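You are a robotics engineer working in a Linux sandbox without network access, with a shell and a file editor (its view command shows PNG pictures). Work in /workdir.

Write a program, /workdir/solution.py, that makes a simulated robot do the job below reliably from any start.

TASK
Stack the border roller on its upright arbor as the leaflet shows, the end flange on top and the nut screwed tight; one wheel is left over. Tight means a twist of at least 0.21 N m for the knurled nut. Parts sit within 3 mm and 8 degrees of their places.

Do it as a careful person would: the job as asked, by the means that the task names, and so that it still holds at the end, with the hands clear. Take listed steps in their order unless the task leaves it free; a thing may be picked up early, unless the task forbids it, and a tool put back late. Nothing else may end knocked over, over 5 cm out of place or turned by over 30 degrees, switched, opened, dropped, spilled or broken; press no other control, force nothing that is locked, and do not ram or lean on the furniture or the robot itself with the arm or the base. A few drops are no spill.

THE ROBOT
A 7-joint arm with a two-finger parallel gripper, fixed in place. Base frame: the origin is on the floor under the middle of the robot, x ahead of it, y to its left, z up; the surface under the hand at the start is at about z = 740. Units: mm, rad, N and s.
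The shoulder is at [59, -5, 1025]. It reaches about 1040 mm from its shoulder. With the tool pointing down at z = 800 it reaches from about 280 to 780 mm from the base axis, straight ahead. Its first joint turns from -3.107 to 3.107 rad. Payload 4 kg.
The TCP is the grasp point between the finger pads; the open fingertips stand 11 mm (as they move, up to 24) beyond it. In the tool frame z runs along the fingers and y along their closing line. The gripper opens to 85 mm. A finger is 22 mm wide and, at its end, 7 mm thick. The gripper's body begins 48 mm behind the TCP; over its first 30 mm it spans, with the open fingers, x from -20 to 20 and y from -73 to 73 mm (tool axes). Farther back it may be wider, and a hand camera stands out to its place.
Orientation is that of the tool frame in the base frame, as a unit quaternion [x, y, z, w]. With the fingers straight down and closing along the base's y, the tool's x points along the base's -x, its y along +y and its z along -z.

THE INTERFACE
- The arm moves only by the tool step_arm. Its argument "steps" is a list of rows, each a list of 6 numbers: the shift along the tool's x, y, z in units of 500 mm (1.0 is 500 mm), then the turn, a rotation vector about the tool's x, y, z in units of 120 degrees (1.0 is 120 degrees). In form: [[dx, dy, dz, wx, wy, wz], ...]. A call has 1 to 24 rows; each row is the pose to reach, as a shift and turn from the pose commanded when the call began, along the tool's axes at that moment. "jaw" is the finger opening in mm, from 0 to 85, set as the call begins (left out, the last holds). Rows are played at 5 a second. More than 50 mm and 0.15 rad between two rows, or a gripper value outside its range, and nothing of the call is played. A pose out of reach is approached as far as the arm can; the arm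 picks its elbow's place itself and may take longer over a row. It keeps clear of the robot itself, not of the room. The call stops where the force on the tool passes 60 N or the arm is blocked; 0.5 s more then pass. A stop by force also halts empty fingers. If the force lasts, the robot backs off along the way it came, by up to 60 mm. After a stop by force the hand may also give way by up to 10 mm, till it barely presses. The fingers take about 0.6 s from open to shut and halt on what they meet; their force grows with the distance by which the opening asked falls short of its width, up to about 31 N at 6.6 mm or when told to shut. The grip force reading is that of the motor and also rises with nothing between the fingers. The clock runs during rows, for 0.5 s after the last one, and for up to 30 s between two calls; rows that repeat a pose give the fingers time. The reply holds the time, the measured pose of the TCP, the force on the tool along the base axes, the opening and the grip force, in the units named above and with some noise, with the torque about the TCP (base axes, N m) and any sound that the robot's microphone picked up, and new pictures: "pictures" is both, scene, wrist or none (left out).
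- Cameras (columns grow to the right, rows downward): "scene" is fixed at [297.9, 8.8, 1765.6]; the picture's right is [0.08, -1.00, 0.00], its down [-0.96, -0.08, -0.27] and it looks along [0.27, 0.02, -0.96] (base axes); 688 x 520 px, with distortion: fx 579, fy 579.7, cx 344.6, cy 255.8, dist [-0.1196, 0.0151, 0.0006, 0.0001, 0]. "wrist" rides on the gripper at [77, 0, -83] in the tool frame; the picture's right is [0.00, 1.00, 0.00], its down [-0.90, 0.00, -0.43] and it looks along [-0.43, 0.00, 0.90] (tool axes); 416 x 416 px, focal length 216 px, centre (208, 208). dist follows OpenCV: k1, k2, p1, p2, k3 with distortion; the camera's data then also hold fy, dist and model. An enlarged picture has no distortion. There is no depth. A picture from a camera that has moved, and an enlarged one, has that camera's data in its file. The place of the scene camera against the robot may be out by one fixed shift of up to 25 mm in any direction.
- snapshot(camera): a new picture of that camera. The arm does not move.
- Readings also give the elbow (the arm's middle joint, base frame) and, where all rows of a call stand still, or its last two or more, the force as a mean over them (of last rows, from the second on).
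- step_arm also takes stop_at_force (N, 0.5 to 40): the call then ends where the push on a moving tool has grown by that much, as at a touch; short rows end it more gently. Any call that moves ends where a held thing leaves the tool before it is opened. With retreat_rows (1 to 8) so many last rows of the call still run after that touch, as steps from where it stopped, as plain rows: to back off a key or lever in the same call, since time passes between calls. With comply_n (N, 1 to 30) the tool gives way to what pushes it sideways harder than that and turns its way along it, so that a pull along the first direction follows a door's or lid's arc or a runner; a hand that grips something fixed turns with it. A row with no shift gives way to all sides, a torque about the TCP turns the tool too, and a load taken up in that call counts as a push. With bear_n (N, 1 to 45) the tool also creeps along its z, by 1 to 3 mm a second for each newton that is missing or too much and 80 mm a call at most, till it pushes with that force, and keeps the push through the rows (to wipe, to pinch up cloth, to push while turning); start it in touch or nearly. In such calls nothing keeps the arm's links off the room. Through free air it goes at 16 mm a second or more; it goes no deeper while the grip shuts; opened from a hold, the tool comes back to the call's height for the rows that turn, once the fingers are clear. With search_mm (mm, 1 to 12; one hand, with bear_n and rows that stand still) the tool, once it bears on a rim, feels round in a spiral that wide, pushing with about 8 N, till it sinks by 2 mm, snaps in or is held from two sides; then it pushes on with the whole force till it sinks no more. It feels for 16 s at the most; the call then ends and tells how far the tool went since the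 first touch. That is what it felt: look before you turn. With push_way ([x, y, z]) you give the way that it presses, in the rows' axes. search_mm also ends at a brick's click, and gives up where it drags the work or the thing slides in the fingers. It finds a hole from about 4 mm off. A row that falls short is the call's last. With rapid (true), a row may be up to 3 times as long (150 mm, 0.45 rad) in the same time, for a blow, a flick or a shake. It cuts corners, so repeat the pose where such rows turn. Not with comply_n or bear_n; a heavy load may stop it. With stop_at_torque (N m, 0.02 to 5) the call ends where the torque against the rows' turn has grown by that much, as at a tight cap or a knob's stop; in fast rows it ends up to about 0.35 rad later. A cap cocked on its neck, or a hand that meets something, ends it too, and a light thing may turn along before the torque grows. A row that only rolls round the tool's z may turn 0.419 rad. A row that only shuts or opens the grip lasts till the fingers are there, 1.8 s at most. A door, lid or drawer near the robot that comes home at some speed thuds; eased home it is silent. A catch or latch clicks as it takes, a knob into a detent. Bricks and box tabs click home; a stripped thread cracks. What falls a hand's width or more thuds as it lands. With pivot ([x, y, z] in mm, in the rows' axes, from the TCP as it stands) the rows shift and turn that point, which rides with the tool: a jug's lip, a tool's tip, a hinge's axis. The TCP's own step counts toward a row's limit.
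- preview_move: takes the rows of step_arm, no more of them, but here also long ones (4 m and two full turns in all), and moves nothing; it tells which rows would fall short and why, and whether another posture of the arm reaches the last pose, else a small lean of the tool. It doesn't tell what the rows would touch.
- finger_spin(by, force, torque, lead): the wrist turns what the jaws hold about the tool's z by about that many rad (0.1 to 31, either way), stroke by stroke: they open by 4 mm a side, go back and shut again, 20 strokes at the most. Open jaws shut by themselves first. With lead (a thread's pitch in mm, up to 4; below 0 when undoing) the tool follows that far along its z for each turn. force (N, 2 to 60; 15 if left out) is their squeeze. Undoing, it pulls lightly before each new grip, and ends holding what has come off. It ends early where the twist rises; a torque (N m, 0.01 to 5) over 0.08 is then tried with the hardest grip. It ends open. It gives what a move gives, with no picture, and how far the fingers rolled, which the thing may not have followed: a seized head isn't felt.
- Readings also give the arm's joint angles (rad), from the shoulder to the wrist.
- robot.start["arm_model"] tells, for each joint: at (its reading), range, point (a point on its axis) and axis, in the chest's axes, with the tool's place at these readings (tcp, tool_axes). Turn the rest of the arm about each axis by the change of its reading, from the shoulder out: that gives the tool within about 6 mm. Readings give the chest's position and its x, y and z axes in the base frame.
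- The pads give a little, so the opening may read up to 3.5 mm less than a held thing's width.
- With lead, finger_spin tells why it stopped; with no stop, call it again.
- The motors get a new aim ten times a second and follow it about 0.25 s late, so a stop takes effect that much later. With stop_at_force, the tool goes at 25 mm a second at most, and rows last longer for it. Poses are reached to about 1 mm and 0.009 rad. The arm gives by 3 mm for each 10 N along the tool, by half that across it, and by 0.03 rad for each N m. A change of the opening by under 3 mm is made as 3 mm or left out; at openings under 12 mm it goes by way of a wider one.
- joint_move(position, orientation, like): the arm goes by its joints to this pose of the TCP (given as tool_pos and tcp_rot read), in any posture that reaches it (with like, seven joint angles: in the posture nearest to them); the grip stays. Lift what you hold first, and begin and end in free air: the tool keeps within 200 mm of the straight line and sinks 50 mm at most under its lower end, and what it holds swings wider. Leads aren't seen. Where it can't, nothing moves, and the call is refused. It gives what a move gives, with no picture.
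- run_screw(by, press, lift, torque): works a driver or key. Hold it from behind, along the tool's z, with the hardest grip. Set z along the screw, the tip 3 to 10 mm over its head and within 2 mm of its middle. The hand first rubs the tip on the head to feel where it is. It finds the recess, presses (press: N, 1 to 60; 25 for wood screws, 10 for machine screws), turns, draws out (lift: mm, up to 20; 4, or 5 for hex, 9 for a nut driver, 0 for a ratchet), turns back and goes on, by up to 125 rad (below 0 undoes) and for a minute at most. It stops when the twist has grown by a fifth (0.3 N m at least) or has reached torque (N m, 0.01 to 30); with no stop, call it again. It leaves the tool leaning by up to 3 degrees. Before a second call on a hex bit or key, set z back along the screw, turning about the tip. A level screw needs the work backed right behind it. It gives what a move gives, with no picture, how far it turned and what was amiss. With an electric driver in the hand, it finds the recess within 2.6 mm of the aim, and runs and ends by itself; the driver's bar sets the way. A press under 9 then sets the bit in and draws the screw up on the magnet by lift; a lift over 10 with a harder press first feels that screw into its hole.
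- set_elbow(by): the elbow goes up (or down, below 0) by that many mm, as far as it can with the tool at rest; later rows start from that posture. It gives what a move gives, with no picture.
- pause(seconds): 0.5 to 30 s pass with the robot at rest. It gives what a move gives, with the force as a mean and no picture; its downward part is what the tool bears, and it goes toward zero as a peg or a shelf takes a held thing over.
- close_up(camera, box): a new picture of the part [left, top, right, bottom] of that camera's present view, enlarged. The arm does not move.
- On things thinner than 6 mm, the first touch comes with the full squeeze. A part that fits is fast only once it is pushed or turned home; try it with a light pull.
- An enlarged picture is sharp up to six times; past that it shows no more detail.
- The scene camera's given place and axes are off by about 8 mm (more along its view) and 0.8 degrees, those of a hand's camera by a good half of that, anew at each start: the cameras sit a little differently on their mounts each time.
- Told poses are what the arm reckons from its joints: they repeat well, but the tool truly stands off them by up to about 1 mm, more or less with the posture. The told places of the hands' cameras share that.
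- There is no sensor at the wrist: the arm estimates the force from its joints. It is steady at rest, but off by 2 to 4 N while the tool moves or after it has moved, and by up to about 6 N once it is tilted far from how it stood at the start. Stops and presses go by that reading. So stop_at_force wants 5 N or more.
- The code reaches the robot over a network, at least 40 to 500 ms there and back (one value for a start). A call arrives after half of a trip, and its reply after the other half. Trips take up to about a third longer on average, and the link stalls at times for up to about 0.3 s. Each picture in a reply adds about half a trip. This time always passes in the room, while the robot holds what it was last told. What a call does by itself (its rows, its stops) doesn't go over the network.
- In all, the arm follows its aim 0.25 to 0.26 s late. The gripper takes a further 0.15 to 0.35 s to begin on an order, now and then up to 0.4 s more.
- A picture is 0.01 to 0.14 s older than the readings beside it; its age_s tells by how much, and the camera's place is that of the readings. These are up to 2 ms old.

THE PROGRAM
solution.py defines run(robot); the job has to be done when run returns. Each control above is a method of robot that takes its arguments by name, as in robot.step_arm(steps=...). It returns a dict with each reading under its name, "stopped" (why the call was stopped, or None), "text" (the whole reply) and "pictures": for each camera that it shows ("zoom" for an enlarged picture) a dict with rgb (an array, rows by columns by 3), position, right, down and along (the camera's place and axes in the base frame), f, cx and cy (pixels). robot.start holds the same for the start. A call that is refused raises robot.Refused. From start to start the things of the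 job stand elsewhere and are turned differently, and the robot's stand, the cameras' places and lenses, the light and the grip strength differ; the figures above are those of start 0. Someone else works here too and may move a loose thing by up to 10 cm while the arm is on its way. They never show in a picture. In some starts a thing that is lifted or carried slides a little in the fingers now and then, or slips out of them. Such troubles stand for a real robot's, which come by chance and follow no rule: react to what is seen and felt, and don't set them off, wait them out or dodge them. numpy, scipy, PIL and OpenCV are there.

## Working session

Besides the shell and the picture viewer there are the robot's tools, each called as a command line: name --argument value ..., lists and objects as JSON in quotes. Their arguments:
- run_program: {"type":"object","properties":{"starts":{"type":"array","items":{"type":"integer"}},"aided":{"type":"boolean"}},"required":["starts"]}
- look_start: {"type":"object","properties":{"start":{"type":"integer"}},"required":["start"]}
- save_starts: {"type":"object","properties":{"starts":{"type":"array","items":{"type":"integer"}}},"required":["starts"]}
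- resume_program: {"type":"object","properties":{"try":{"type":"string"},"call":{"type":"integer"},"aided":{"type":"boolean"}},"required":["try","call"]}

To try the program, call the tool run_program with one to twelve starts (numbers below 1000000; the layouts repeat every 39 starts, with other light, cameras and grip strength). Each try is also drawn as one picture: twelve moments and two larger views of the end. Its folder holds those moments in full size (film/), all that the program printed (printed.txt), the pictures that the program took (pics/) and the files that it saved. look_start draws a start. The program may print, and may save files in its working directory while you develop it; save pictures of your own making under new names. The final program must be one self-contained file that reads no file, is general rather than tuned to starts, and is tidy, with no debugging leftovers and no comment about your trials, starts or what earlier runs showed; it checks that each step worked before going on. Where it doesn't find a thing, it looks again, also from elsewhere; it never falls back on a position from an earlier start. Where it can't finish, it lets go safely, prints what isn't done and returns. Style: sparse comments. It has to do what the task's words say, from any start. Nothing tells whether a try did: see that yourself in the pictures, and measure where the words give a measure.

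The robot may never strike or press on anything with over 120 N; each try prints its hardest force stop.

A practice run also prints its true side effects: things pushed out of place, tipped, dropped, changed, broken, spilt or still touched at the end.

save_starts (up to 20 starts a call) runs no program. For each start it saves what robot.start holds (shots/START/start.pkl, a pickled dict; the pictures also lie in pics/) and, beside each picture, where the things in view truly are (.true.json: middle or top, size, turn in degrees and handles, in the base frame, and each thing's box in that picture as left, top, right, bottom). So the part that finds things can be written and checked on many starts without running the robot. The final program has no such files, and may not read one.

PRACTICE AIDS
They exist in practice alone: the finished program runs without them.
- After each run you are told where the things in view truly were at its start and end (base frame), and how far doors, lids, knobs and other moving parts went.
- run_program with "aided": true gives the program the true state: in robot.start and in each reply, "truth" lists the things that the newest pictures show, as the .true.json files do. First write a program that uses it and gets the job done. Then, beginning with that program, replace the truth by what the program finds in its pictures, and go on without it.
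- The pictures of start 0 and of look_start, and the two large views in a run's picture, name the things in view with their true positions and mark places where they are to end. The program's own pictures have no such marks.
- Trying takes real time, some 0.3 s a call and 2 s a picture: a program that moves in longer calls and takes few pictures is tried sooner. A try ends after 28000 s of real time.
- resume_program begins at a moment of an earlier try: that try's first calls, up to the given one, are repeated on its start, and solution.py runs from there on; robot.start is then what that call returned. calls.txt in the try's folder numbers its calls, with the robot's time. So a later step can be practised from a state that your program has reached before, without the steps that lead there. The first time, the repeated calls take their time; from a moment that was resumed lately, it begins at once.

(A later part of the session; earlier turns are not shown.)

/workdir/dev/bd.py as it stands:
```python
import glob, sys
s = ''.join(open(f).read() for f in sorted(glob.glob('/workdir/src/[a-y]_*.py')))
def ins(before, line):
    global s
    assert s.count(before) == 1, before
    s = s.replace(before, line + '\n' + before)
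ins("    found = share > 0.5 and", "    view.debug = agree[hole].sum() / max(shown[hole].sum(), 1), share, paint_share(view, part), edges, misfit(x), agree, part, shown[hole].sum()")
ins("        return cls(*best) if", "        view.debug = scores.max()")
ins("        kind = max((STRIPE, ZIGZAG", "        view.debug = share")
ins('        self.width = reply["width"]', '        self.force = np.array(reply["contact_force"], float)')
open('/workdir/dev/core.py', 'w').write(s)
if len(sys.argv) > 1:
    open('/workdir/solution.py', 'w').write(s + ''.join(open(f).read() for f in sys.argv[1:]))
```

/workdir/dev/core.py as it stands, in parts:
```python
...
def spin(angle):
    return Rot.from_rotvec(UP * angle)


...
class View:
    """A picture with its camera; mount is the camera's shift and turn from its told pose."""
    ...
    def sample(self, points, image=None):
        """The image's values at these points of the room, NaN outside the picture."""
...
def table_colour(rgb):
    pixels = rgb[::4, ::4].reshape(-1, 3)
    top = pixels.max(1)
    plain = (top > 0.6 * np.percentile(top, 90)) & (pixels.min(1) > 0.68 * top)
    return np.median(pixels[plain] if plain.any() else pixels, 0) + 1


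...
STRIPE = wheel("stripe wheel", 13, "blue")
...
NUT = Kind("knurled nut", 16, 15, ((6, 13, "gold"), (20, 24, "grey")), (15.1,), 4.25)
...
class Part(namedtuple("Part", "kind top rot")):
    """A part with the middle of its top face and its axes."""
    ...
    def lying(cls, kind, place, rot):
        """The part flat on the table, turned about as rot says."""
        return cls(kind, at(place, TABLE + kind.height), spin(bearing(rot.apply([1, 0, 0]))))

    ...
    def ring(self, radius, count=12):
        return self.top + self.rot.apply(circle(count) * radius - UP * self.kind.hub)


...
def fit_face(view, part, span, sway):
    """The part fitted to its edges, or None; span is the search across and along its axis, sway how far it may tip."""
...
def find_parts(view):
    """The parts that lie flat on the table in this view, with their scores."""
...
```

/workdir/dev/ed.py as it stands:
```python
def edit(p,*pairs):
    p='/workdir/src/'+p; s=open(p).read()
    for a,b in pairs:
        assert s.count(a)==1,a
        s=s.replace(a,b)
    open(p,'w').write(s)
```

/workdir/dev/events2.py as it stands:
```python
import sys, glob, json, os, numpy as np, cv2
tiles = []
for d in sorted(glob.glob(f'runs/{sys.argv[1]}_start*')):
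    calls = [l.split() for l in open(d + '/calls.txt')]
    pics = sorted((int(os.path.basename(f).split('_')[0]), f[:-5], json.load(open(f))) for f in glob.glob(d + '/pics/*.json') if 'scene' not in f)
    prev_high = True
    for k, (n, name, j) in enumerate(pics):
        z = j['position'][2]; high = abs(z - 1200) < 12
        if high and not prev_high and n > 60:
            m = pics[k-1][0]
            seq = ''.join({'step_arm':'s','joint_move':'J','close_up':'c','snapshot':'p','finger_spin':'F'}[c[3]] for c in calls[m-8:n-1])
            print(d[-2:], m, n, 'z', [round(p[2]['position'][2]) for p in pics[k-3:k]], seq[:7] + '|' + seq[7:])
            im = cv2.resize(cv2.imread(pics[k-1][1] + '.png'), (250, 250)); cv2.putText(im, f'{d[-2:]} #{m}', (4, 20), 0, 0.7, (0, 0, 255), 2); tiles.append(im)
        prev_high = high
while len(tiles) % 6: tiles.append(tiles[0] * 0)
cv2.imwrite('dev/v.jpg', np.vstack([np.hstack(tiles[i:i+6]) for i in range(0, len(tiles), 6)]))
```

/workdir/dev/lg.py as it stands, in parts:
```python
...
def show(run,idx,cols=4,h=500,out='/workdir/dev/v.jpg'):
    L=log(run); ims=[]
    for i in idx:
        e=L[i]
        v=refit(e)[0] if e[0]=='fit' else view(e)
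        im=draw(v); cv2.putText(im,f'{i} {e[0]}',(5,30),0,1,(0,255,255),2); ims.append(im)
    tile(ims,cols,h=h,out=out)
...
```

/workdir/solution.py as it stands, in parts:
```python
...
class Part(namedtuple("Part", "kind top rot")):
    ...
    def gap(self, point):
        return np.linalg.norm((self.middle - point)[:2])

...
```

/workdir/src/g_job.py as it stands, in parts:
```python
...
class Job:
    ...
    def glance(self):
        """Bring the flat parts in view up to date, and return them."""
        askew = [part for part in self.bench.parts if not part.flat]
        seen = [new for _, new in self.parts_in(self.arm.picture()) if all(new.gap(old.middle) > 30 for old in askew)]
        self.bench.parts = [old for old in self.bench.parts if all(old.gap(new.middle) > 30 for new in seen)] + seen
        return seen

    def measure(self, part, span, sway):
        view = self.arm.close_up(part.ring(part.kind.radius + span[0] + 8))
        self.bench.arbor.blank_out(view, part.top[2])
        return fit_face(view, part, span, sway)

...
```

run_program --starts '[64,65,66,67,68,69,70,71,72,73,74,75]' --aided false

```text
start 64: the program ran to its end; ended at 750 s after 313 calls; force stops 0; side effects: none; picture: runs/037_start64/film.png
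truly, at the start (base frame, mm): stripe wheel middle [420.0, -22.0, 746.0], turned 85.0 degrees; zigzag wheel middle [744.0, 321.0, 751.0], turned -23.0 degrees; spacer wheel middle [737.0, 20.0, 746.0], turned 160.0 degrees; diamond wheel middle [442.0, 170.0, 755.0], turned -150.0 degrees; spacer wheel middle [467.0, 381.0, 746.0], turned -162.0 degrees; zigzag wheel middle [432.0, -147.0, 751.0], turned -143.0 degrees; stripe wheel middle [647.0, 274.0, 746.0], turned 145.0 degrees; end flange middle [740.0, 105.0, 745.0], turned -9.0 degrees; knurled nut middle [651.0, -210.0, 747.0], turned -9.0 degrees
truly, at the end (base frame, mm): stripe wheel middle [600.0, 50.0, 896.0], turned -1.0 degrees; zigzag wheel middle [600.0, 50.0, 804.0], turned 0.0 degrees; diamond wheel middle [600.0, 50.0, 842.0], turned -90.0 degrees; zigzag wheel middle [600.0, 50.0, 879.0], turned 178.0 degrees; stripe wheel middle [600.0, 50.0, 786.0], turned 90.0 degrees; end flange middle [600.0, 50.0, 908.0], turned 18.0 degrees; knurled nut middle [600.0, 50.0, 920.0], turned -40.0 degrees; leaflet middle [906.0, 47.0, 873.0], turned -84.0 degrees; dot wheel middle [560.0, 275.0, 751.0], turned -85.0 degrees

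start 65: the program ran to its end; ended at 706 s after 303 calls; force stops 0; side effects: none; picture: runs/037_start65/film.png
truly, at the start (base frame, mm): stripe wheel middle [526.0, -117.0, 746.0], turned -109.0 degrees; zigzag wheel middle [642.0, 209.0, 751.0], turned -92.0 degrees; spacer wheel middle [616.0, -188.0, 746.0], turned -5.0 degrees; diamond wheel middle [529.0, 116.0, 755.0], turned -50.0 degrees; spacer wheel middle [428.0, 183.0, 746.0], turned 89.0 degrees; zigzag wheel middle [433.0, -116.0, 751.0], turned -64.0 degrees; stripe wheel middle [714.0, 60.0, 746.0], turned -20.0 degrees; end flange middle [579.0, -329.0, 745.0], turned 161.0 degrees; knurled nut middle [524.0, 14.0, 747.0], turned 37.0 degrees; dot wheel middle [560.0, 225.0, 751.0], turned -85.0 degrees
truly, at the end (base frame, mm): stripe wheel middle [600.0, 0.0, 896.0], turned 178.0 degrees; zigzag wheel middle [600.0, 0.0, 804.0], turned -90.0 degrees; diamond wheel middle [600.0, 0.0, 842.0], turned -1.0 degrees; zigzag wheel middle [600.0, 0.0, 879.0], turned -92.0 degrees; stripe wheel middle [600.0, 0.0, 786.0], turned 0.0 degrees; end flange middle [600.0, 0.0, 908.0], turned -167.0 degrees; knurled nut middle [600.0, 0.0, 920.0], turned 112.0 degrees; dot wheel middle [560.0, 225.0, 751.0], turned -85.0 degrees; leaflet middle [904.0, -101.0, 873.0], turned -84.0 degrees

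start 66: the program ran to its end; ended at 1058 s after 479 calls; force stops 0; side effects: none; picture: runs/037_start66/film.png
truly, at the start (base frame, mm): stripe wheel middle [667.0, -159.0, 746.0], turned -24.0 degrees; zigzag wheel middle [749.0, 249.0, 751.0], turned -126.0 degrees; spacer wheel middle [729.0, -370.0, 746.0], turned -78.0 degrees; diamond wheel middle [540.0, 72.0, 755.0], turned -129.0 degrees; spacer wheel middle [528.0, 240.0, 746.0], turned 148.0 degrees; zigzag wheel middle [529.0, -160.0, 751.0], turned 95.0 degrees; stripe wheel middle [769.0, 117.0, 746.0], turned 148.0 degrees; end flange middle [764.0, -43.0, 745.0], turned 35.0 degrees; knurled nut middle [542.0, -80.0, 747.0], turned 58.0 degrees
truly, at the end (base frame, mm): stripe wheel middle [700.0, -1.0, 786.0], turned 0.0 degrees; zigzag wheel middle [700.0, 0.0, 804.0], turned 179.0 degrees; diamond wheel middle [700.0, -1.0, 842.0], turned -90.0 degrees; zigzag wheel middle [700.0, 0.0, 879.0], turned 89.0 degrees; stripe wheel middle [700.0, 0.0, 897.0], turned 179.0 degrees; end flange middle [699.0, 0.0, 908.0], turned 3.0 degrees; knurled nut middle [700.0, 0.0, 920.0], turned 11.0 degrees; leaflet middle [975.0, 65.0, 873.0], turned -74.0 degrees; dot wheel middle [660.0, 225.0, 751.0], turned -85.0 degrees

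start 67: the program ran to its end; ended at 699 s after 357 calls; force stops 0; side effects: none; picture: runs/037_start67/film.png
truly, at the start (base frame, mm): stripe wheel middle [482.0, -195.0, 746.0], turned -172.0 degrees; zigzag wheel middle [724.0, 218.0, 751.0], turned -72.0 degrees; spacer wheel middle [672.0, -252.0, 746.0], turned -175.0 degrees; diamond wheel middle [436.0, 38.0, 755.0], turned -60.0 degrees; spacer wheel middle [607.0, 252.0, 746.0], turned -22.0 degrees; zigzag wheel middle [521.0, -355.0, 751.0], turned -55.0 degrees; stripe wheel middle [644.0, 70.0, 746.0], turned 105.0 degrees; end flange middle [656.0, -168.0, 745.0], turned -113.0 degrees; knurled nut middle [680.0, -81.0, 747.0], turned -89.0 degrees; dot wheel middle [560.0, 175.0, 751.0], turned -85.0 degrees
truly, at the end (base frame, mm): stripe wheel middle [600.0, -50.0, 786.0], turned -90.0 degrees; zigzag wheel middle [600.0, -50.0, 804.0], turned -90.0 degrees; diamond wheel middle [600.0, -50.0, 842.0], turned 0.0 degrees; zigzag wheel middle [600.0, -50.0, 879.0], turned -1.0 degrees; stripe wheel middle [600.0, -50.0, 897.0], turned 88.0 degrees; end flange middle [600.0, -50.0, 908.0], turned -139.0 degrees; knurled nut middle [600.0, -50.0, 920.0], turned -154.0 degrees; leaflet middle [887.0, -117.0, 873.0], turned -105.0 degrees; dot wheel middle [560.0, 175.0, 751.0], turned -85.0 degrees

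start 68: the program ran to its end; ended at 740 s after 308 calls; force stops 0; side effects: none; picture: runs/037_start68/film.png
truly, at the start (base frame, mm): stripe wheel middle [623.0, 321.0, 746.0], turned 123.0 degrees; zigzag wheel middle [263.0, 720.0, 751.0], turned -61.0 degrees; spacer wheel middle [637.0, 229.0, 746.0], turned -26.0 degrees; diamond wheel middle [311.0, 483.0, 755.0], turned 163.0 degrees; spacer wheel middle [183.0, 571.0, 746.0], turned 80.0 degrees; zigzag wheel middle [470.0, 230.0, 751.0], turned -149.0 degrees; stripe wheel middle [428.0, 641.0, 746.0], turned 61.0 degrees; end flange middle [573.0, 460.0, 745.0], turned 121.0 degrees; knurled nut middle [382.0, 252.0, 747.0], turned -170.0 degrees
truly, at the end (base frame, mm): stripe wheel middle [424.0, 495.0, 897.0], turned 132.0 degrees; zigzag wheel middle [424.0, 495.0, 804.0], turned -45.0 degrees; diamond wheel middle [424.0, 495.0, 842.0], turned 134.0 degrees; zigzag wheel middle [424.0, 495.0, 879.0], turned -47.0 degrees; stripe wheel middle [424.0, 495.0, 786.0], turned 46.0 degrees; end flange middle [424.0, 495.0, 908.0], turned 118.0 degrees; knurled nut middle [424.0, 495.0, 920.0], turned 157.0 degrees; leaflet middle [527.0, 778.0, 873.0], turned -44.0 degrees; dot wheel middle [237.0, 626.0, 751.0], turned -40.0 degrees

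start 69: the program ran to its end; ended at 1451 s after 671 calls; force stops 0; side effects: none; picture: runs/037_start69/film.png
truly, at the start (base frame, mm): stripe wheel middle [386.0, 67.0, 746.0], turned 154.0 degrees; zigzag wheel middle [665.0, 321.0, 751.0], turned -132.0 degrees; spacer wheel middle [711.0, -183.0, 746.0], turned -113.0 degrees; diamond wheel middle [457.0, 176.0, 755.0], turned -118.0 degrees; spacer wheel middle [394.0, 365.0, 746.0], turned 107.0 degrees; zigzag wheel middle [543.0, -187.0, 751.0], turned 41.0 degrees; stripe wheel middle [551.0, 241.0, 746.0], turned 110.0 degrees; end flange middle [729.0, 178.0, 745.0], turned -140.0 degrees; knurled nut middle [502.0, 67.0, 747.0], turned 108.0 degrees
truly, at the end (base frame, mm): stripe wheel middle [600.0, 100.0, 896.0], turned -92.0 degrees; zigzag wheel middle [600.0, 100.0, 804.0], turned -180.0 degrees; diamond wheel middle [600.0, 100.0, 841.0], turned -90.0 degrees; zigzag wheel middle [600.0, 100.0, 879.0], turned 88.0 degrees; stripe wheel middle [600.0, 100.0, 786.0], turned 90.0 degrees; end flange middle [600.0, 99.0, 908.0], turned -124.0 degrees; knurled nut middle [600.0, 100.0, 920.0], turned 98.0 degrees; dot wheel middle [560.0, 325.0, 751.0], turned -85.0 degrees; leaflet middle [916.0, 54.0, 873.0], turned -99.0 degrees

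start 70: the program ran to its end; ended at 806 s after 339 calls; force stops 0; side effects: none; picture: runs/037_start70/film.png
truly, at the start (base frame, mm): stripe wheel middle [707.0, 191.0, 746.0], turned 133.0 degrees; zigzag wheel middle [646.0, 424.0, 751.0], turned 142.0 degrees; spacer wheel middle [624.0, -116.0, 746.0], turned -13.0 degrees; diamond wheel middle [527.0, 278.0, 755.0], turned -38.0 degrees; spacer wheel middle [530.0, 528.0, 746.0], turned 157.0 degrees; zigzag wheel middle [432.0, 72.0, 751.0], turned 70.0 degrees; stripe wheel middle [684.0, 314.0, 746.0], turned 6.0 degrees; end flange middle [597.0, -11.0, 745.0], turned -77.0 degrees; knurled nut middle [515.0, 145.0, 747.0], turned -131.0 degrees
truly, at the end (base frame, mm): stripe wheel middle [600.0, 200.0, 896.0], turned -2.0 degrees; zigzag wheel middle [600.0, 200.0, 879.0], turned 88.0 degrees; diamond wheel middle [600.0, 200.0, 842.0], turned -1.0 degrees; zigzag wheel middle [600.0, 200.0, 804.0], turned 0.0 degrees; stripe wheel middle [600.0, 200.0, 786.0], turned 0.0 degrees; end flange middle [600.0, 200.0, 908.0], turned -115.0 degrees; knurled nut middle [600.0, 200.0, 920.0], turned -62.0 degrees; dot wheel middle [560.0, 425.0, 751.0], turned -85.0 degrees; leaflet middle [916.0, 135.0, 873.0], turned -100.0 degrees

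start 71: the program ran to its end; ended at 681 s after 320 calls; force stops 0; side effects: none; picture: runs/037_start71/film.png
truly, at the start (base frame, mm): stripe wheel middle [513.0, -36.0, 746.0], turned 139.0 degrees; zigzag wheel middle [742.0, 288.0, 751.0], turned -127.0 degrees; spacer wheel middle [635.0, -242.0, 746.0], turned -139.0 degrees; diamond wheel middle [540.0, 86.0, 755.0], turned 61.0 degrees; spacer wheel middle [651.0, 385.0, 746.0], turned -77.0 degrees; zigzag wheel middle [600.0, -135.0, 751.0], turned 89.0 degrees; stripe wheel middle [661.0, 175.0, 746.0], turned -43.0 degrees; end flange middle [790.0, -126.0, 745.0], turned -175.0 degrees; knurled nut middle [668.0, -354.0, 747.0], turned 97.0 degrees
truly, at the end (base frame, mm): stripe wheel middle [650.0, 50.0, 897.0], turned 88.0 degrees; zigzag wheel middle [650.0, 50.0, 804.0], turned 179.0 degrees; spacer wheel middle [650.0, 50.0, 862.0], turned -90.0 degrees; diamond wheel middle [650.0, 50.0, 842.0], turned 90.0 degrees; spacer wheel middle [650.0, 50.0, 821.0], turned -89.0 degrees; zigzag wheel middle [650.0, 50.0, 879.0], turned 89.0 degrees; stripe wheel middle [650.0, 50.0, 786.0], turned 0.0 degrees; end flange middle [650.0, 50.0, 908.0], turned -163.0 degrees; knurled nut middle [650.0, 50.0, 920.0], turned 94.0 degrees; dot wheel middle [610.0, 275.0, 751.0], turned -85.0 degrees; leaflet middle [945.0, 153.0, 873.0], turned -75.0 degrees

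start 72: the program ran to its end; ended at 675 s after 336 calls; force stops 0; side effects: none; picture: runs/037_start72/film.png
truly, at the start (base frame, mm): stripe wheel middle [556.0, -371.0, 746.0], turned -167.0 degrees; zigzag wheel middle [722.0, 15.0, 751.0], turned -106.0 degrees; spacer wheel middle [564.0, -480.0, 746.0], turned -168.0 degrees; diamond wheel middle [477.0, -151.0, 755.0], turned -58.0 degrees; spacer wheel middle [485.0, 71.0, 746.0], turned -7.0 degrees; zigzag wheel middle [398.0, -353.0, 751.0], turned -155.0 degrees; stripe wheel middle [713.0, -81.0, 746.0], turned -136.0 degrees; end flange middle [504.0, -276.0, 745.0], turned -88.0 degrees; knurled nut middle [731.0, -163.0, 747.0], turned 28.0 degrees; dot wheel middle [560.0, 25.0, 751.0], turned -85.0 degrees
truly, at the end (base frame, mm): stripe wheel middle [600.0, -200.0, 786.0], turned -88.0 degrees; zigzag wheel middle [600.0, -200.0, 804.0], turned -89.0 degrees; diamond wheel middle [600.0, -200.0, 842.0], turned -90.0 degrees; zigzag wheel middle [600.0, -200.0, 879.0], turned 179.0 degrees; stripe wheel middle [600.0, -200.0, 897.0], turned -90.0 degrees; end flange middle [600.0, -200.0, 908.0], turned -96.0 degrees; knurled nut middle [600.0, -200.0, 920.0], turned 3.0 degrees; dot wheel middle [560.0, 25.0, 751.0], turned -85.0 degrees; leaflet middle [909.0, -265.0, 873.0], turned -98.0 degrees

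start 73: the program ran to its end; ended at 769 s after 306 calls; force stops 0; side effects: none; picture: runs/037_start73/film.png
truly, at the start (base frame, mm): stripe wheel middle [498.0, 273.0, 746.0], turned -26.0 degrees; zigzag wheel middle [349.0, 640.0, 751.0], turned -2.0 degrees; spacer wheel middle [692.0, 350.0, 746.0], turned -88.0 degrees; diamond wheel middle [353.0, 316.0, 755.0], turned 83.0 degrees; spacer wheel middle [246.0, 621.0, 746.0], turned 103.0 degrees; zigzag wheel middle [668.0, 217.0, 751.0], turned -94.0 degrees; stripe wheel middle [437.0, 564.0, 746.0], turned -140.0 degrees; end flange middle [604.0, 459.0, 745.0], turned 117.0 degrees; knurled nut middle [592.0, 75.0, 747.0], turned -16.0 degrees
truly, at the end (base frame, mm): stripe wheel middle [495.0, 424.0, 896.0], turned -47.0 degrees; zigzag wheel middle [495.0, 424.0, 879.0], turned -47.0 degrees; diamond wheel middle [495.0, 424.0, 842.0], turned 135.0 degrees; zigzag wheel middle [495.0, 424.0, 804.0], turned -44.0 degrees; stripe wheel middle [495.0, 424.0, 786.0], turned -135.0 degrees; end flange middle [495.0, 424.0, 908.0], turned 60.0 degrees; knurled nut middle [495.0, 424.0, 920.0], turned -26.0 degrees; leaflet middle [766.0, 557.0, 873.0], turned -35.0 degrees; dot wheel middle [307.0, 555.0, 751.0], turned -40.0 degrees

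start 74: the program ran to its end; ended at 646 s after 307 calls; force stops 0; side effects: none; picture: runs/037_start74/film.png
truly, at the start (base frame, mm): stripe wheel middle [503.0, -3.0, 746.0], turned 36.0 degrees; zigzag wheel middle [772.0, 274.0, 751.0], turned -148.0 degrees; spacer wheel middle [730.0, -283.0, 746.0], turned 60.0 degrees; diamond wheel middle [465.0, 123.0, 755.0], turned -101.0 degrees; spacer wheel middle [689.0, 251.0, 746.0], turned -109.0 degrees; zigzag wheel middle [603.0, -265.0, 751.0], turned 83.0 degrees; stripe wheel middle [665.0, 139.0, 746.0], turned -140.0 degrees; end flange middle [768.0, 29.0, 745.0], turned 37.0 degrees; knurled nut middle [542.0, 119.0, 747.0], turned -179.0 degrees
truly, at the end (base frame, mm): stripe wheel middle [650.0, 0.0, 896.0], turned 88.0 degrees; zigzag wheel middle [650.0, 0.0, 804.0], turned -180.0 degrees; diamond wheel middle [650.0, 0.0, 842.0], turned 179.0 degrees; zigzag wheel middle [650.0, 0.0, 879.0], turned 88.0 degrees; stripe wheel middle [650.0, 0.0, 786.0], turned -178.0 degrees; end flange middle [650.0, 0.0, 908.0], turned 94.0 degrees; knurled nut middle [650.0, 0.0, 920.0], turned 101.0 degrees; dot wheel middle [610.0, 225.0, 751.0], turned -85.0 degrees; leaflet middle [966.0, -88.0, 873.0], turned -90.0 degrees

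start 75: the program ran to its end; ended at 639 s after 287 calls; force stops 0; side effects: none; picture: runs/037_start75/film.png
truly, at the start (base frame, mm): stripe wheel middle [592.0, -92.0, 746.0], turned 6.0 degrees; zigzag wheel middle [740.0, 246.0, 751.0], turned -82.0 degrees; spacer wheel middle [582.0, -211.0, 746.0], turned -119.0 degrees; diamond wheel middle [527.0, 160.0, 755.0], turned 92.0 degrees; spacer wheel middle [512.0, 300.0, 746.0], turned 65.0 degrees; zigzag wheel middle [561.0, -309.0, 751.0], turned 37.0 degrees; stripe wheel middle [735.0, 123.0, 746.0], turned -48.0 degrees; end flange middle [691.0, -344.0, 745.0], turned -13.0 degrees; knurled nut middle [710.0, -109.0, 747.0], turned -136.0 degrees
truly, at the end (base frame, mm): stripe wheel middle [650.0, 0.0, 896.0], turned -2.0 degrees; zigzag wheel middle [650.0, 0.0, 804.0], turned -90.0 degrees; diamond wheel middle [650.0, 0.0, 842.0], turned 89.0 degrees; zigzag wheel middle [650.0, 0.0, 879.0], turned 88.0 degrees; stripe wheel middle [650.0, 0.0, 786.0], turned -91.0 degrees; end flange middle [650.0, 0.0, 908.0], turned 13.0 degrees; knurled nut middle [650.0, 0.0, 920.0], turned 167.0 degrees; dot wheel middle [610.0, 225.0, 751.0], turned -85.0 degrees; leaflet middle [945.0, -98.0, 873.0], turned -86.0 degrees
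```

```bash
cd /workdir && wc -c runs/037_start*/printed.txt | tail -1; for d in runs/037_start*; do cmp -s solution.py $d/solution.py || echo differs $d; echo -n "${d: -2}:$(tail -5 $d/calls.txt | awk '{printf "%s", substr($4,1,1)}') "; done; echo; python dev/events2.py 037 | cut -d']' -f1
```

```text
0 total
64:cffss 65:cffss 66:cffss 67:cffss 68:cffss 69:cffss 70:cffss 71:cffss 72:cffss 73:cffss 74:cffss 75:cffss 
66 132 140 z [917, 878, 922
66 186 194 z [918, 878, 923
66 457 463 z [1042, 981, 891
67 158 169 z [1006, 916, 876
69 130 139 z [1007, 917, 877
69 283 289 z [1005, 1004, 1006
69 376 380 z [1042, 1041, 980
69 430 433 z [1058, 1058, 1058
69 470 485 z [1008, 918, 878
69 520 531 z [1009, 918, 878
69 562 574 z [1008, 919, 878
69 629 632 z [907, 868, 981
69 657 660 z [932, 932, 982
70 318 323 z [1042, 1040, 980
```

View /workdir/dev/v.jpg

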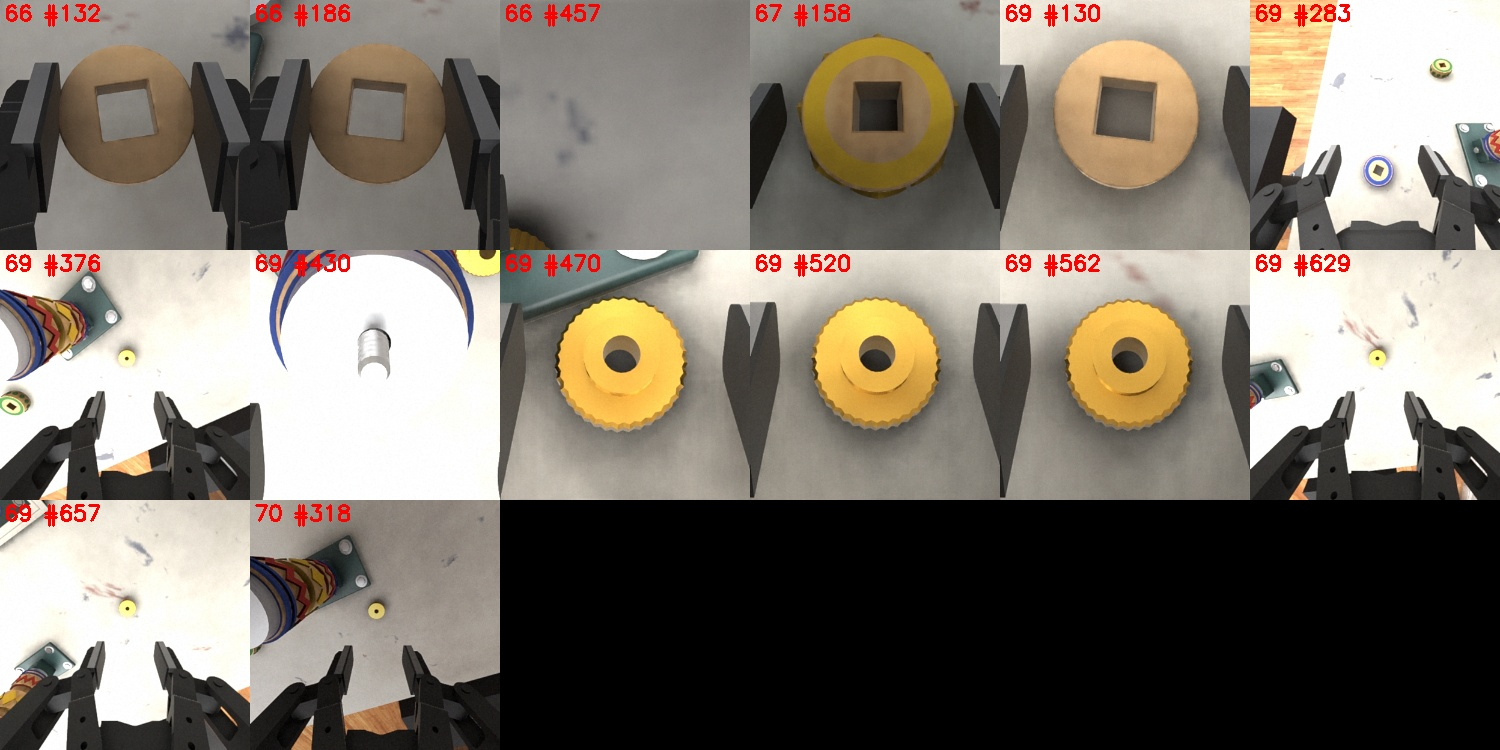

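View /workdir/runs/037_start69/film.png

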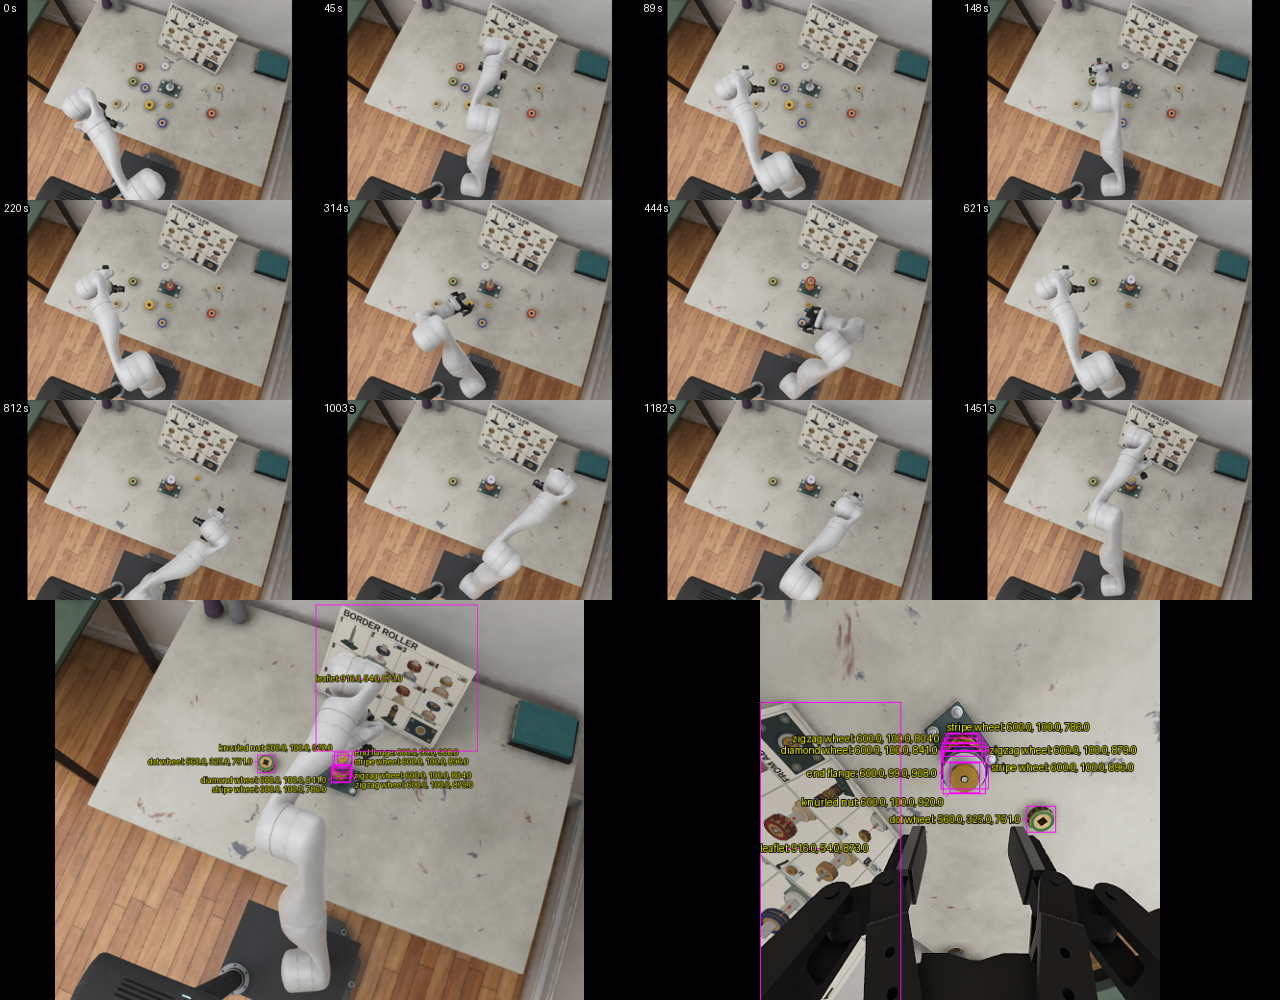

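```bash
cd /workdir && python dev/bd.py && cat > dev/expo.py <<'EOF'
import sys, glob, json, os
sys.path.insert(0, '/workdir/dev')
from core import *
def load(f):
    j = json.load(open(f[:-4] + '.json')); j['rgb'] = cv2.imread(f)[..., ::-1]; return j
if __name__ == '__main__':
    for d in sorted(glob.glob('runs/037_start*') + glob.glob('runs/028_start*')):
        fs = sorted(glob.glob(d + '/pics/*_wrist.png'))[1:]
        lv = [int(np.percentile(cv2.imread(f).mean(2), 70)) for f in fs]
        print(d[-2:], lv if d.endswith(('69', '70')) else (min(lv), int(np.median(lv)), max(lv)))
    for d in ('runs/037_start69', 'runs/037_start70'):
        fs = sorted(glob.glob(d + '/pics/*_wrist.png'))[1:]
        white = View(load(fs[0])).white; print('white', white)
        for f in fs[2:]:
            j = load(f); v = View(j, white=white); own = View(j)
            print(os.path.basename(f)[:3], np.round(j['along'], 1), own.white, [p.kind.name[:3] for s, p in find_parts(v)], [p.kind.name[:3] for s, p in find_parts(own)])
EOF
python dev/expo.py
```

```text
52 (149, 170, 186)
53 (148, 175, 205)
54 (159, 173, 195)
55 (138, 164, 181)
56 (131, 144, 148)
57 (141, 161, 187)
58 (138, 161, 179)
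59 (151, 163, 187)
60 (161, 176, 197)
61 (149, 166, 192)
62 (147, 160, 174)
63 (163, 177, 197)
64 (141, 153, 175)
65 (148, 162, 174)
66 (148, 158, 173)
67 (150, 162, 181)
68 (166, 183, 225)
69 [253, 251, 251, 250, 230, 246, 249, 254, 247, 253, 233, 252, 251, 252, 248, 251, 248, 246, 251, 251, 250]
70 [183, 164, 176, 182, 180, 168, 141, 170, 186, 166, 151, 167]
71 (150, 174, 202)
72 (119, 140, 148)
73 (148, 157, 172)
74 (154, 172, 189)
75 (146, 168, 190)
white [256. 255. 251.]
065 [ 0.4  0.1 -0.9] [255. 254. 242.] ['end', 'zig', 'str'] ['end', 'zig', 'str']
094 [ 0.4  0.2 -0.9] [254. 252. 237.] ['zig'] ['zig']
126 [ 0.4 -0.1 -0.9] [239. 232. 218.] ['spa'] ['spa']
168 [ 0.4 -0.1 -0.9] [253. 248. 233.] ['spa'] ['spa']
198 [ 0.4 -0.2 -0.9] [255. 253. 238.] ['end', 'dia', 'knu', 'dot', 'zig'] ['end', 'dia', 'knu', 'dot', 'zig']
224 [ 0.4  0.  -0.9] [256. 255. 254.] ['end', 'spa', 'dot'] ['end', 'spa', 'dot']
254 [ 0.2 -0.4 -0.9] [253. 247. 233.] ['zig'] ['zig']
283 [ 0.   0.4 -0.9] [256. 255. 255.] ['dot'] ['dot']
317 [-0.1 -0.4 -0.9] [243. 234. 220.] ['str'] ['str']
348 [ 0.4 -0.1 -0.9] [256. 255. 248.] ['end'] ['end']
376 [-0.4  0.3 -0.9] [254. 254. 245.] [] []
409 [-0.1 -0.4 -0.9] [255. 255. 249.] ['knu'] ['knu']
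466 [ 0.4 -0.1 -0.9] [254. 251. 236.] ['knu'] ['knu']
516 [ 0.4 -0.  -0.9] [252. 247. 233.] ['knu'] ['knu']
558 [ 0.4  0.1 -0.9] [254. 250. 235.] ['knu'] ['knu']
613 [-0.2  0.1 -1. ] [252. 245. 230.] ['knu'] ['knu']
629 [-0.4  0.1 -0.9] [255. 254. 243.] [] []
657 [-0.3  0.3 -0.9] [254. 253. 242.] [] []
685 [-0.4 -0.1 -0.9] [255. 254. 241.] ['knu'] ['knu']
white [193. 183. 173.]
068 [ 0.4  0.2 -0.9] [181. 173. 165.] ['str'] ['str']
099 [ 0.1  0.4 -0.9] [190. 181. 172.] ['zig', 'knu', 'dia', 'dot', 'str', 'zig'] ['zig', 'knu', 'dia', 'str', 'dot', 'zig']
130 [ 0.1  0.4 -0.9] [187. 180. 172.] ['spa'] ['spa']
159 [ 0.4 -0.2 -0.9] [175. 166. 156.] ['dia', 'end', 'knu', 'zig', 'str', 'spa'] ['dia', 'end', 'knu', 'zig', 'str', 'spa']
186 [ 0.4 -0.2 -0.9] [148. 140. 132.] ['spa'] ['spa']
212 [ 0.4  0.1 -0.9] [175. 167. 158.] ['zig'] ['zig']
249 [-0.1  0.4 -0.9] [192. 184. 175.] ['str', 'dot'] ['str', 'dot']
284 [ 0.4  0.2 -0.9] [173. 165. 156.] ['end'] ['end']
318 [-0.4  0.2 -0.9] [160. 151. 142.] [] []
349 [ 0.2  0.4 -0.9] [173. 164. 155.] ['knu'] ['knu']
```

```bash
cd /workdir && cat > dev/expo2.py <<'EOF'
from expo import *
np.set_printoptions(suppress=True, precision=1)
for d, n, kind, xy in (('69', 283, STRIPE, (386, 67)), ('69', 376, NUT, (502, 67)), ('70', 318, NUT, (515, 145))):
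    fs = sorted(glob.glob(f'runs/037_start{d}/pics/*_wrist.png'))[1:]
    v = View(load(f'runs/037_start{d}/pics/{n}_wrist.png'), white=View(load(fs[0])).white)
    r = fit_face(v, Part.lying(kind, np.array([*xy, 0.]), spin(0)), (14, 0), 0.003)
    print(d, n, r and r.top, np.round(v.debug[:3], 2).tolist(), v.sample(v.debug[6].ring(10, 4)).round().tolist())
EOF
python dev/expo2.py; grep -n "def grasp" -A18 src/g_job.py
```

```text
69 283 [388.7  68.7 753. ] [1.0, 0.64, 0.36] [[149.0, 128.0, 89.0], [155.0, 131.0, 88.0], [131.0, 110.0, 72.0], [150.0, 129.0, 96.0]]
69 376 None [0.46, 0.62, 0.97] [[255.0, 255.0, 194.0], [255.0, 255.0, 205.0], [252.0, 252.0, 166.0], [255.0, 255.0, 144.0]]
70 318 [512.4 144.  755. ] [1.0, 1.0, 0.08] [[217.0, 199.0, 120.0], [223.0, 206.0, 128.0], [217.0, 198.0, 115.0], [213.0, 191.0, 101.0]]
247:    def grasp(self, grip):
248-        """Take the part and lift it; False, with the hand back up, if it is not as it was seen."""
249-        arm, bench, part = self.arm, self.bench, grip.part
250-        width, across = 2 * part.kind.radius, grip.rot.apply([0, 1, 0])
251-        hand, way_in = grip.rot.apply(hand_shape(width + SPARE)), unit_length(UP - across * across[2])
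252-        arm.grip(width + SPARE)
253-        entry = grip.side_entry or (grip.position + way_in * 130, grip.rot)
254-        there = self.travel(*entry)
255-        bench.parts = [other for other in bench.parts if other.gap(part.middle) > 1]
256-        seen = self.glance() if there else []
257-        if part.flat or not there:
258-            part = next((new for new in seen if new.kind is part.kind and new.gap(part.middle) < 8), None)
259-        if part is None:
260-            return False
261-        bench.parts = [other for other in bench.parts if other.gap(part.middle) > 25]
262-        freedom = ((6, 0), 0.003) if part.level else ((6, 6), 0.02)
263-        for rise, options in ((40, {}), (0, dict(stride=5, stop_at_force=8))):
264-            if part:
265-                position = grip.position + part.middle - grip.part.middle
```

save_starts --starts '[100,101,102,103,104,105,106,107,108,109,110,111,112,113,114,115,116,117,118,119]'

```text
shots/100: start.pkl, pics/000_scene.true.json, pics/000_wrist.true.json
shots/101: start.pkl, pics/000_scene.true.json, pics/000_wrist.true.json
shots/102: start.pkl, pics/000_scene.true.json, pics/000_wrist.true.json
shots/103: start.pkl, pics/000_scene.true.json, pics/000_wrist.true.json
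shots/104: start.pkl, pics/000_scene.true.json, pics/000_wrist.true.json
shots/105: start.pkl, pics/000_scene.true.json, pics/000_wrist.true.json
shots/106: start.pkl, pics/000_scene.true.json, pics/000_wrist.true.json
shots/107: start.pkl, pics/000_scene.true.json, pics/000_wrist.true.json
shots/108: start.pkl, pics/000_scene.true.json, pics/000_wrist.true.json
shots/109: start.pkl, pics/000_scene.true.json, pics/000_wrist.true.json
shots/110: start.pkl, pics/000_scene.true.json, pics/000_wrist.true.json
shots/111: start.pkl, pics/000_scene.true.json, pics/000_wrist.true.json
shots/112: start.pkl, pics/000_scene.true.json, pics/000_wrist.true.json
shots/113: start.pkl, pics/000_scene.true.json, pics/000_wrist.true.json
shots/114: start.pkl, pics/000_scene.true.json, pics/000_wrist.true.json
shots/115: start.pkl, pics/000_scene.true.json, pics/000_wrist.true.json
shots/116: start.pkl, pics/000_scene.true.json, pics/000_wrist.true.json
shots/117: start.pkl, pics/000_scene.true.json, pics/000_wrist.true.json
shots/118: start.pkl, pics/000_scene.true.json, pics/000_wrist.true.json
shots/119: start.pkl, pics/000_scene.true.json, pics/000_wrist.true.json
```

save_starts --starts '[120,121,122,123,124,125,126,127,128,129,130,131,132,133,134,135,136,137,138,139]'

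```text
shots/120: start.pkl, pics/000_scene.true.json, pics/000_wrist.true.json
shots/121: start.pkl, pics/000_scene.true.json, pics/000_wrist.true.json
shots/122: start.pkl, pics/000_scene.true.json, pics/000_wrist.true.json
shots/123: start.pkl, pics/000_scene.true.json, pics/000_wrist.true.json
shots/124: start.pkl, pics/000_scene.true.json, pics/000_wrist.true.json
shots/125: start.pkl, pics/000_scene.true.json, pics/000_wrist.true.json
shots/126: start.pkl, pics/000_scene.true.json, pics/000_wrist.true.json
shots/127: start.pkl, pics/000_scene.true.json, pics/000_wrist.true.json
shots/128: start.pkl, pics/000_scene.true.json, pics/000_wrist.true.json
shots/129: start.pkl, pics/000_scene.true.json, pics/000_wrist.true.json
shots/130: start.pkl, pics/000_scene.true.json, pics/000_wrist.true.json
shots/131: start.pkl, pics/000_scene.true.json, pics/000_wrist.true.json
shots/132: start.pkl, pics/000_scene.true.json, pics/000_wrist.true.json
shots/133: start.pkl, pics/000_scene.true.json, pics/000_wrist.true.json
shots/134: start.pkl, pics/000_scene.true.json, pics/000_wrist.true.json
shots/135: start.pkl, pics/000_scene.true.json, pics/000_wrist.true.json
shots/136: start.pkl, pics/000_scene.true.json, pics/000_wrist.true.json
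shots/137: start.pkl, pics/000_scene.true.json, pics/000_wrist.true.json
shots/138: start.pkl, pics/000_scene.true.json, pics/000_wrist.true.json
shots/139: start.pkl, pics/000_scene.true.json, pics/000_wrist.true.json
```

save_starts --starts '[140,141,142,143,144,145,146,147,148,149,150,151,152,153,154,155,156,157,158,159]'

```text
shots/140: start.pkl, pics/000_scene.true.json, pics/000_wrist.true.json
shots/141: start.pkl, pics/000_scene.true.json, pics/000_wrist.true.json
shots/142: start.pkl, pics/000_scene.true.json, pics/000_wrist.true.json
shots/143: start.pkl, pics/000_scene.true.json, pics/000_wrist.true.json
shots/144: start.pkl, pics/000_scene.true.json, pics/000_wrist.true.json
shots/145: start.pkl, pics/000_scene.true.json, pics/000_wrist.true.json
shots/146: start.pkl, pics/000_scene.true.json, pics/000_wrist.true.json
shots/147: start.pkl, pics/000_scene.true.json, pics/000_wrist.true.json
shots/148: start.pkl, pics/000_scene.true.json, pics/000_wrist.true.json
shots/149: start.pkl, pics/000_scene.true.json, pics/000_wrist.true.json
shots/150: start.pkl, pics/000_scene.true.json, pics/000_wrist.true.json
shots/151: start.pkl, pics/000_scene.true.json, pics/000_wrist.true.json
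shots/152: start.pkl, pics/000_scene.true.json, pics/000_wrist.true.json
shots/153: start.pkl, pics/000_scene.true.json, pics/000_wrist.true.json
shots/154: start.pkl, pics/000_scene.true.json, pics/000_wrist.true.json
shots/155: start.pkl, pics/000_scene.true.json, pics/000_wrist.true.json
shots/156: start.pkl, pics/000_scene.true.json, pics/000_wrist.true.json
shots/157: start.pkl, pics/000_scene.true.json, pics/000_wrist.true.json
shots/158: start.pkl, pics/000_scene.true.json, pics/000_wrist.true.json
shots/159: start.pkl, pics/000_scene.true.json, pics/000_wrist.true.json
```

save_starts --starts '[160,161,162,163,164,165,166,167,168,169,170,171,172,173,174,175,176,177,178,179]'

```text
shots/160: start.pkl, pics/000_scene.true.json, pics/000_wrist.true.json
shots/161: start.pkl, pics/000_scene.true.json, pics/000_wrist.true.json
shots/162: start.pkl, pics/000_scene.true.json, pics/000_wrist.true.json
shots/163: start.pkl, pics/000_scene.true.json, pics/000_wrist.true.json
shots/164: start.pkl, pics/000_scene.true.json, pics/000_wrist.true.json
shots/165: start.pkl, pics/000_scene.true.json, pics/000_wrist.true.json
shots/166: start.pkl, pics/000_scene.true.json, pics/000_wrist.true.json
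shots/167: start.pkl, pics/000_scene.true.json, pics/000_wrist.true.json
shots/168: start.pkl, pics/000_scene.true.json, pics/000_wrist.true.json
shots/169: start.pkl, pics/000_scene.true.json, pics/000_wrist.true.json
shots/170: start.pkl, pics/000_scene.true.json, pics/000_wrist.true.json
shots/171: start.pkl, pics/000_scene.true.json, pics/000_wrist.true.json
shots/172: start.pkl, pics/000_scene.true.json, pics/000_wrist.true.json
shots/173: start.pkl, pics/000_scene.true.json, pics/000_wrist.true.json
shots/174: start.pkl, pics/000_scene.true.json, pics/000_wrist.true.json
shots/175: start.pkl, pics/000_scene.true.json, pics/000_wrist.true.json
shots/176: start.pkl, pics/000_scene.true.json, pics/000_wrist.true.json
shots/177: start.pkl, pics/000_scene.true.json, pics/000_wrist.true.json
shots/178: start.pkl, pics/000_scene.true.json, pics/000_wrist.true.json
shots/179: start.pkl, pics/000_scene.true.json, pics/000_wrist.true.json
```

```bash
cd /workdir && cat > dev/expo3.py <<'EOF'
from expo import *
rows = []
fs = glob.glob('shots/*/pics/000_wrist.png') + glob.glob('runs/0[23][78]_start*/pics/000_wrist.png')
for f in fs:
    im = cv2.imread(f)[..., ::-1].astype(np.float32); n = int(f.split('/')[1].split('start')[-1])
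    w = table_colour(im); sharp = cv2.Laplacian(cv2.GaussianBlur(im.mean(2), (0, 0), 1), -1).std()
    rows.append((w.mean(), n, np.log(w[0] / w[2]), np.log(w[1] * w[1] / w[0] / w[2]) / 2, (im.min(2) > 250).mean(), f))
rows = list({r[1]: r for r in rows}.values()); print(len(rows))
for k, name in ((0, 'level'), (2, 'warm'), (3, 'green'), (4, 'clipped')):
    s = sorted(rows, key=lambda r: r[k]); show = lambda r: f'{r[1]}:{r[k]:.2f}'
    print(name, *map(show, s[:5]), '|', show(s[len(s) // 2]), '|', *map(show, s[-8:]))
s = sorted(rows); pick = s[:6] + s[-12:]
t = [cv2.putText(cv2.resize(cv2.imread(r[5]), (220, 220)), str(r[1]), (4, 22), 0, 0.8, (0, 0, 255), 2) for r in pick]
cv2.imwrite('dev/v.jpg', np.vstack([np.hstack(t[i:i + 6]) for i in range(0, 18, 6)]))
EOF
python dev/expo3.py
```

```text
156
level 4:128.67 125:137.00 31:140.33 2:145.33 113:149.00 | 33:173.67 | 36:200.67 162:203.33 119:209.50 116:210.67 149:213.67 112:216.67 6:217.00 69:255.00
warm 22:-0.07 146:-0.05 68:-0.04 0:-0.03 102:-0.02 | 43:0.09 | 28:0.18 106:0.18 72:0.19 26:0.20 60:0.22 103:0.23 129:0.24 130:0.27
green 63:-0.01 6:-0.01 14:-0.01 15:-0.01 40:-0.01 | 60:0.02 | 105:0.04 140:0.04 116:0.04 106:0.04 26:0.04 131:0.04 8:0.04 174:0.05
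clipped 3:0.00 158:0.00 174:0.00 134:0.00 108:0.00 | 65:0.00 | 141:0.00 162:0.00 102:0.00 60:0.00 112:0.00 116:0.00 6:0.00 69:0.38
```

View /workdir/dev/v.jpg

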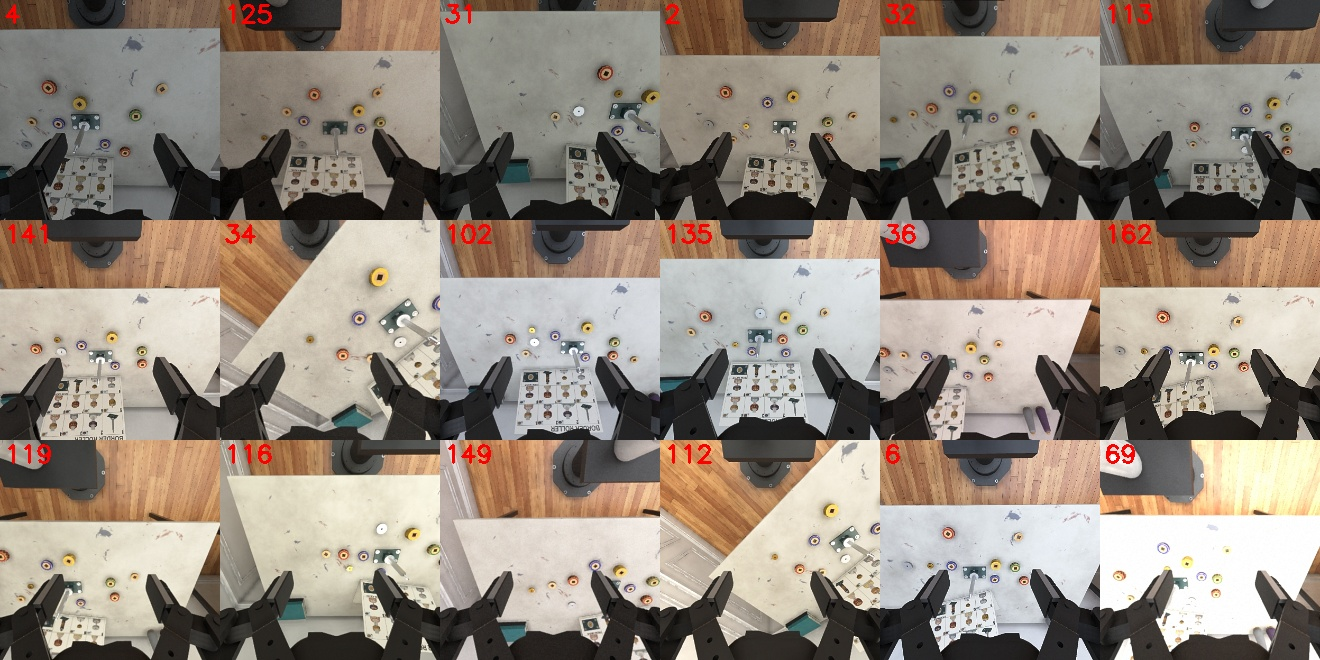

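```bash
cd /workdir && cp -r src src_037 && cat > /tmp/conf.py <<'EOF'
import sys; sys.path.insert(0, '/workdir/dev')
from ed import edit
edit('g_job.py',
('''        seen = self.glance() if there else []
        if part.flat or not there:
            part = next((new for new in seen if new.kind is part.kind and new.gap(part.middle) < 8), None)
        if part is None:
            return False
''', '''        if there:
            same = [new for new in self.glance() if new.kind is part.kind and new.gap(part.middle) < 8]
            if part.flat:
                part = same[0] if same else self.measure(part, (6, 0), 0.003)
        if not there or part is None:
            return False
'''))
EOF
python /tmp/conf.py && python dev/bd.py dev/z_debug.py && python -m py_compile solution.py
```

```text
(no output)
```

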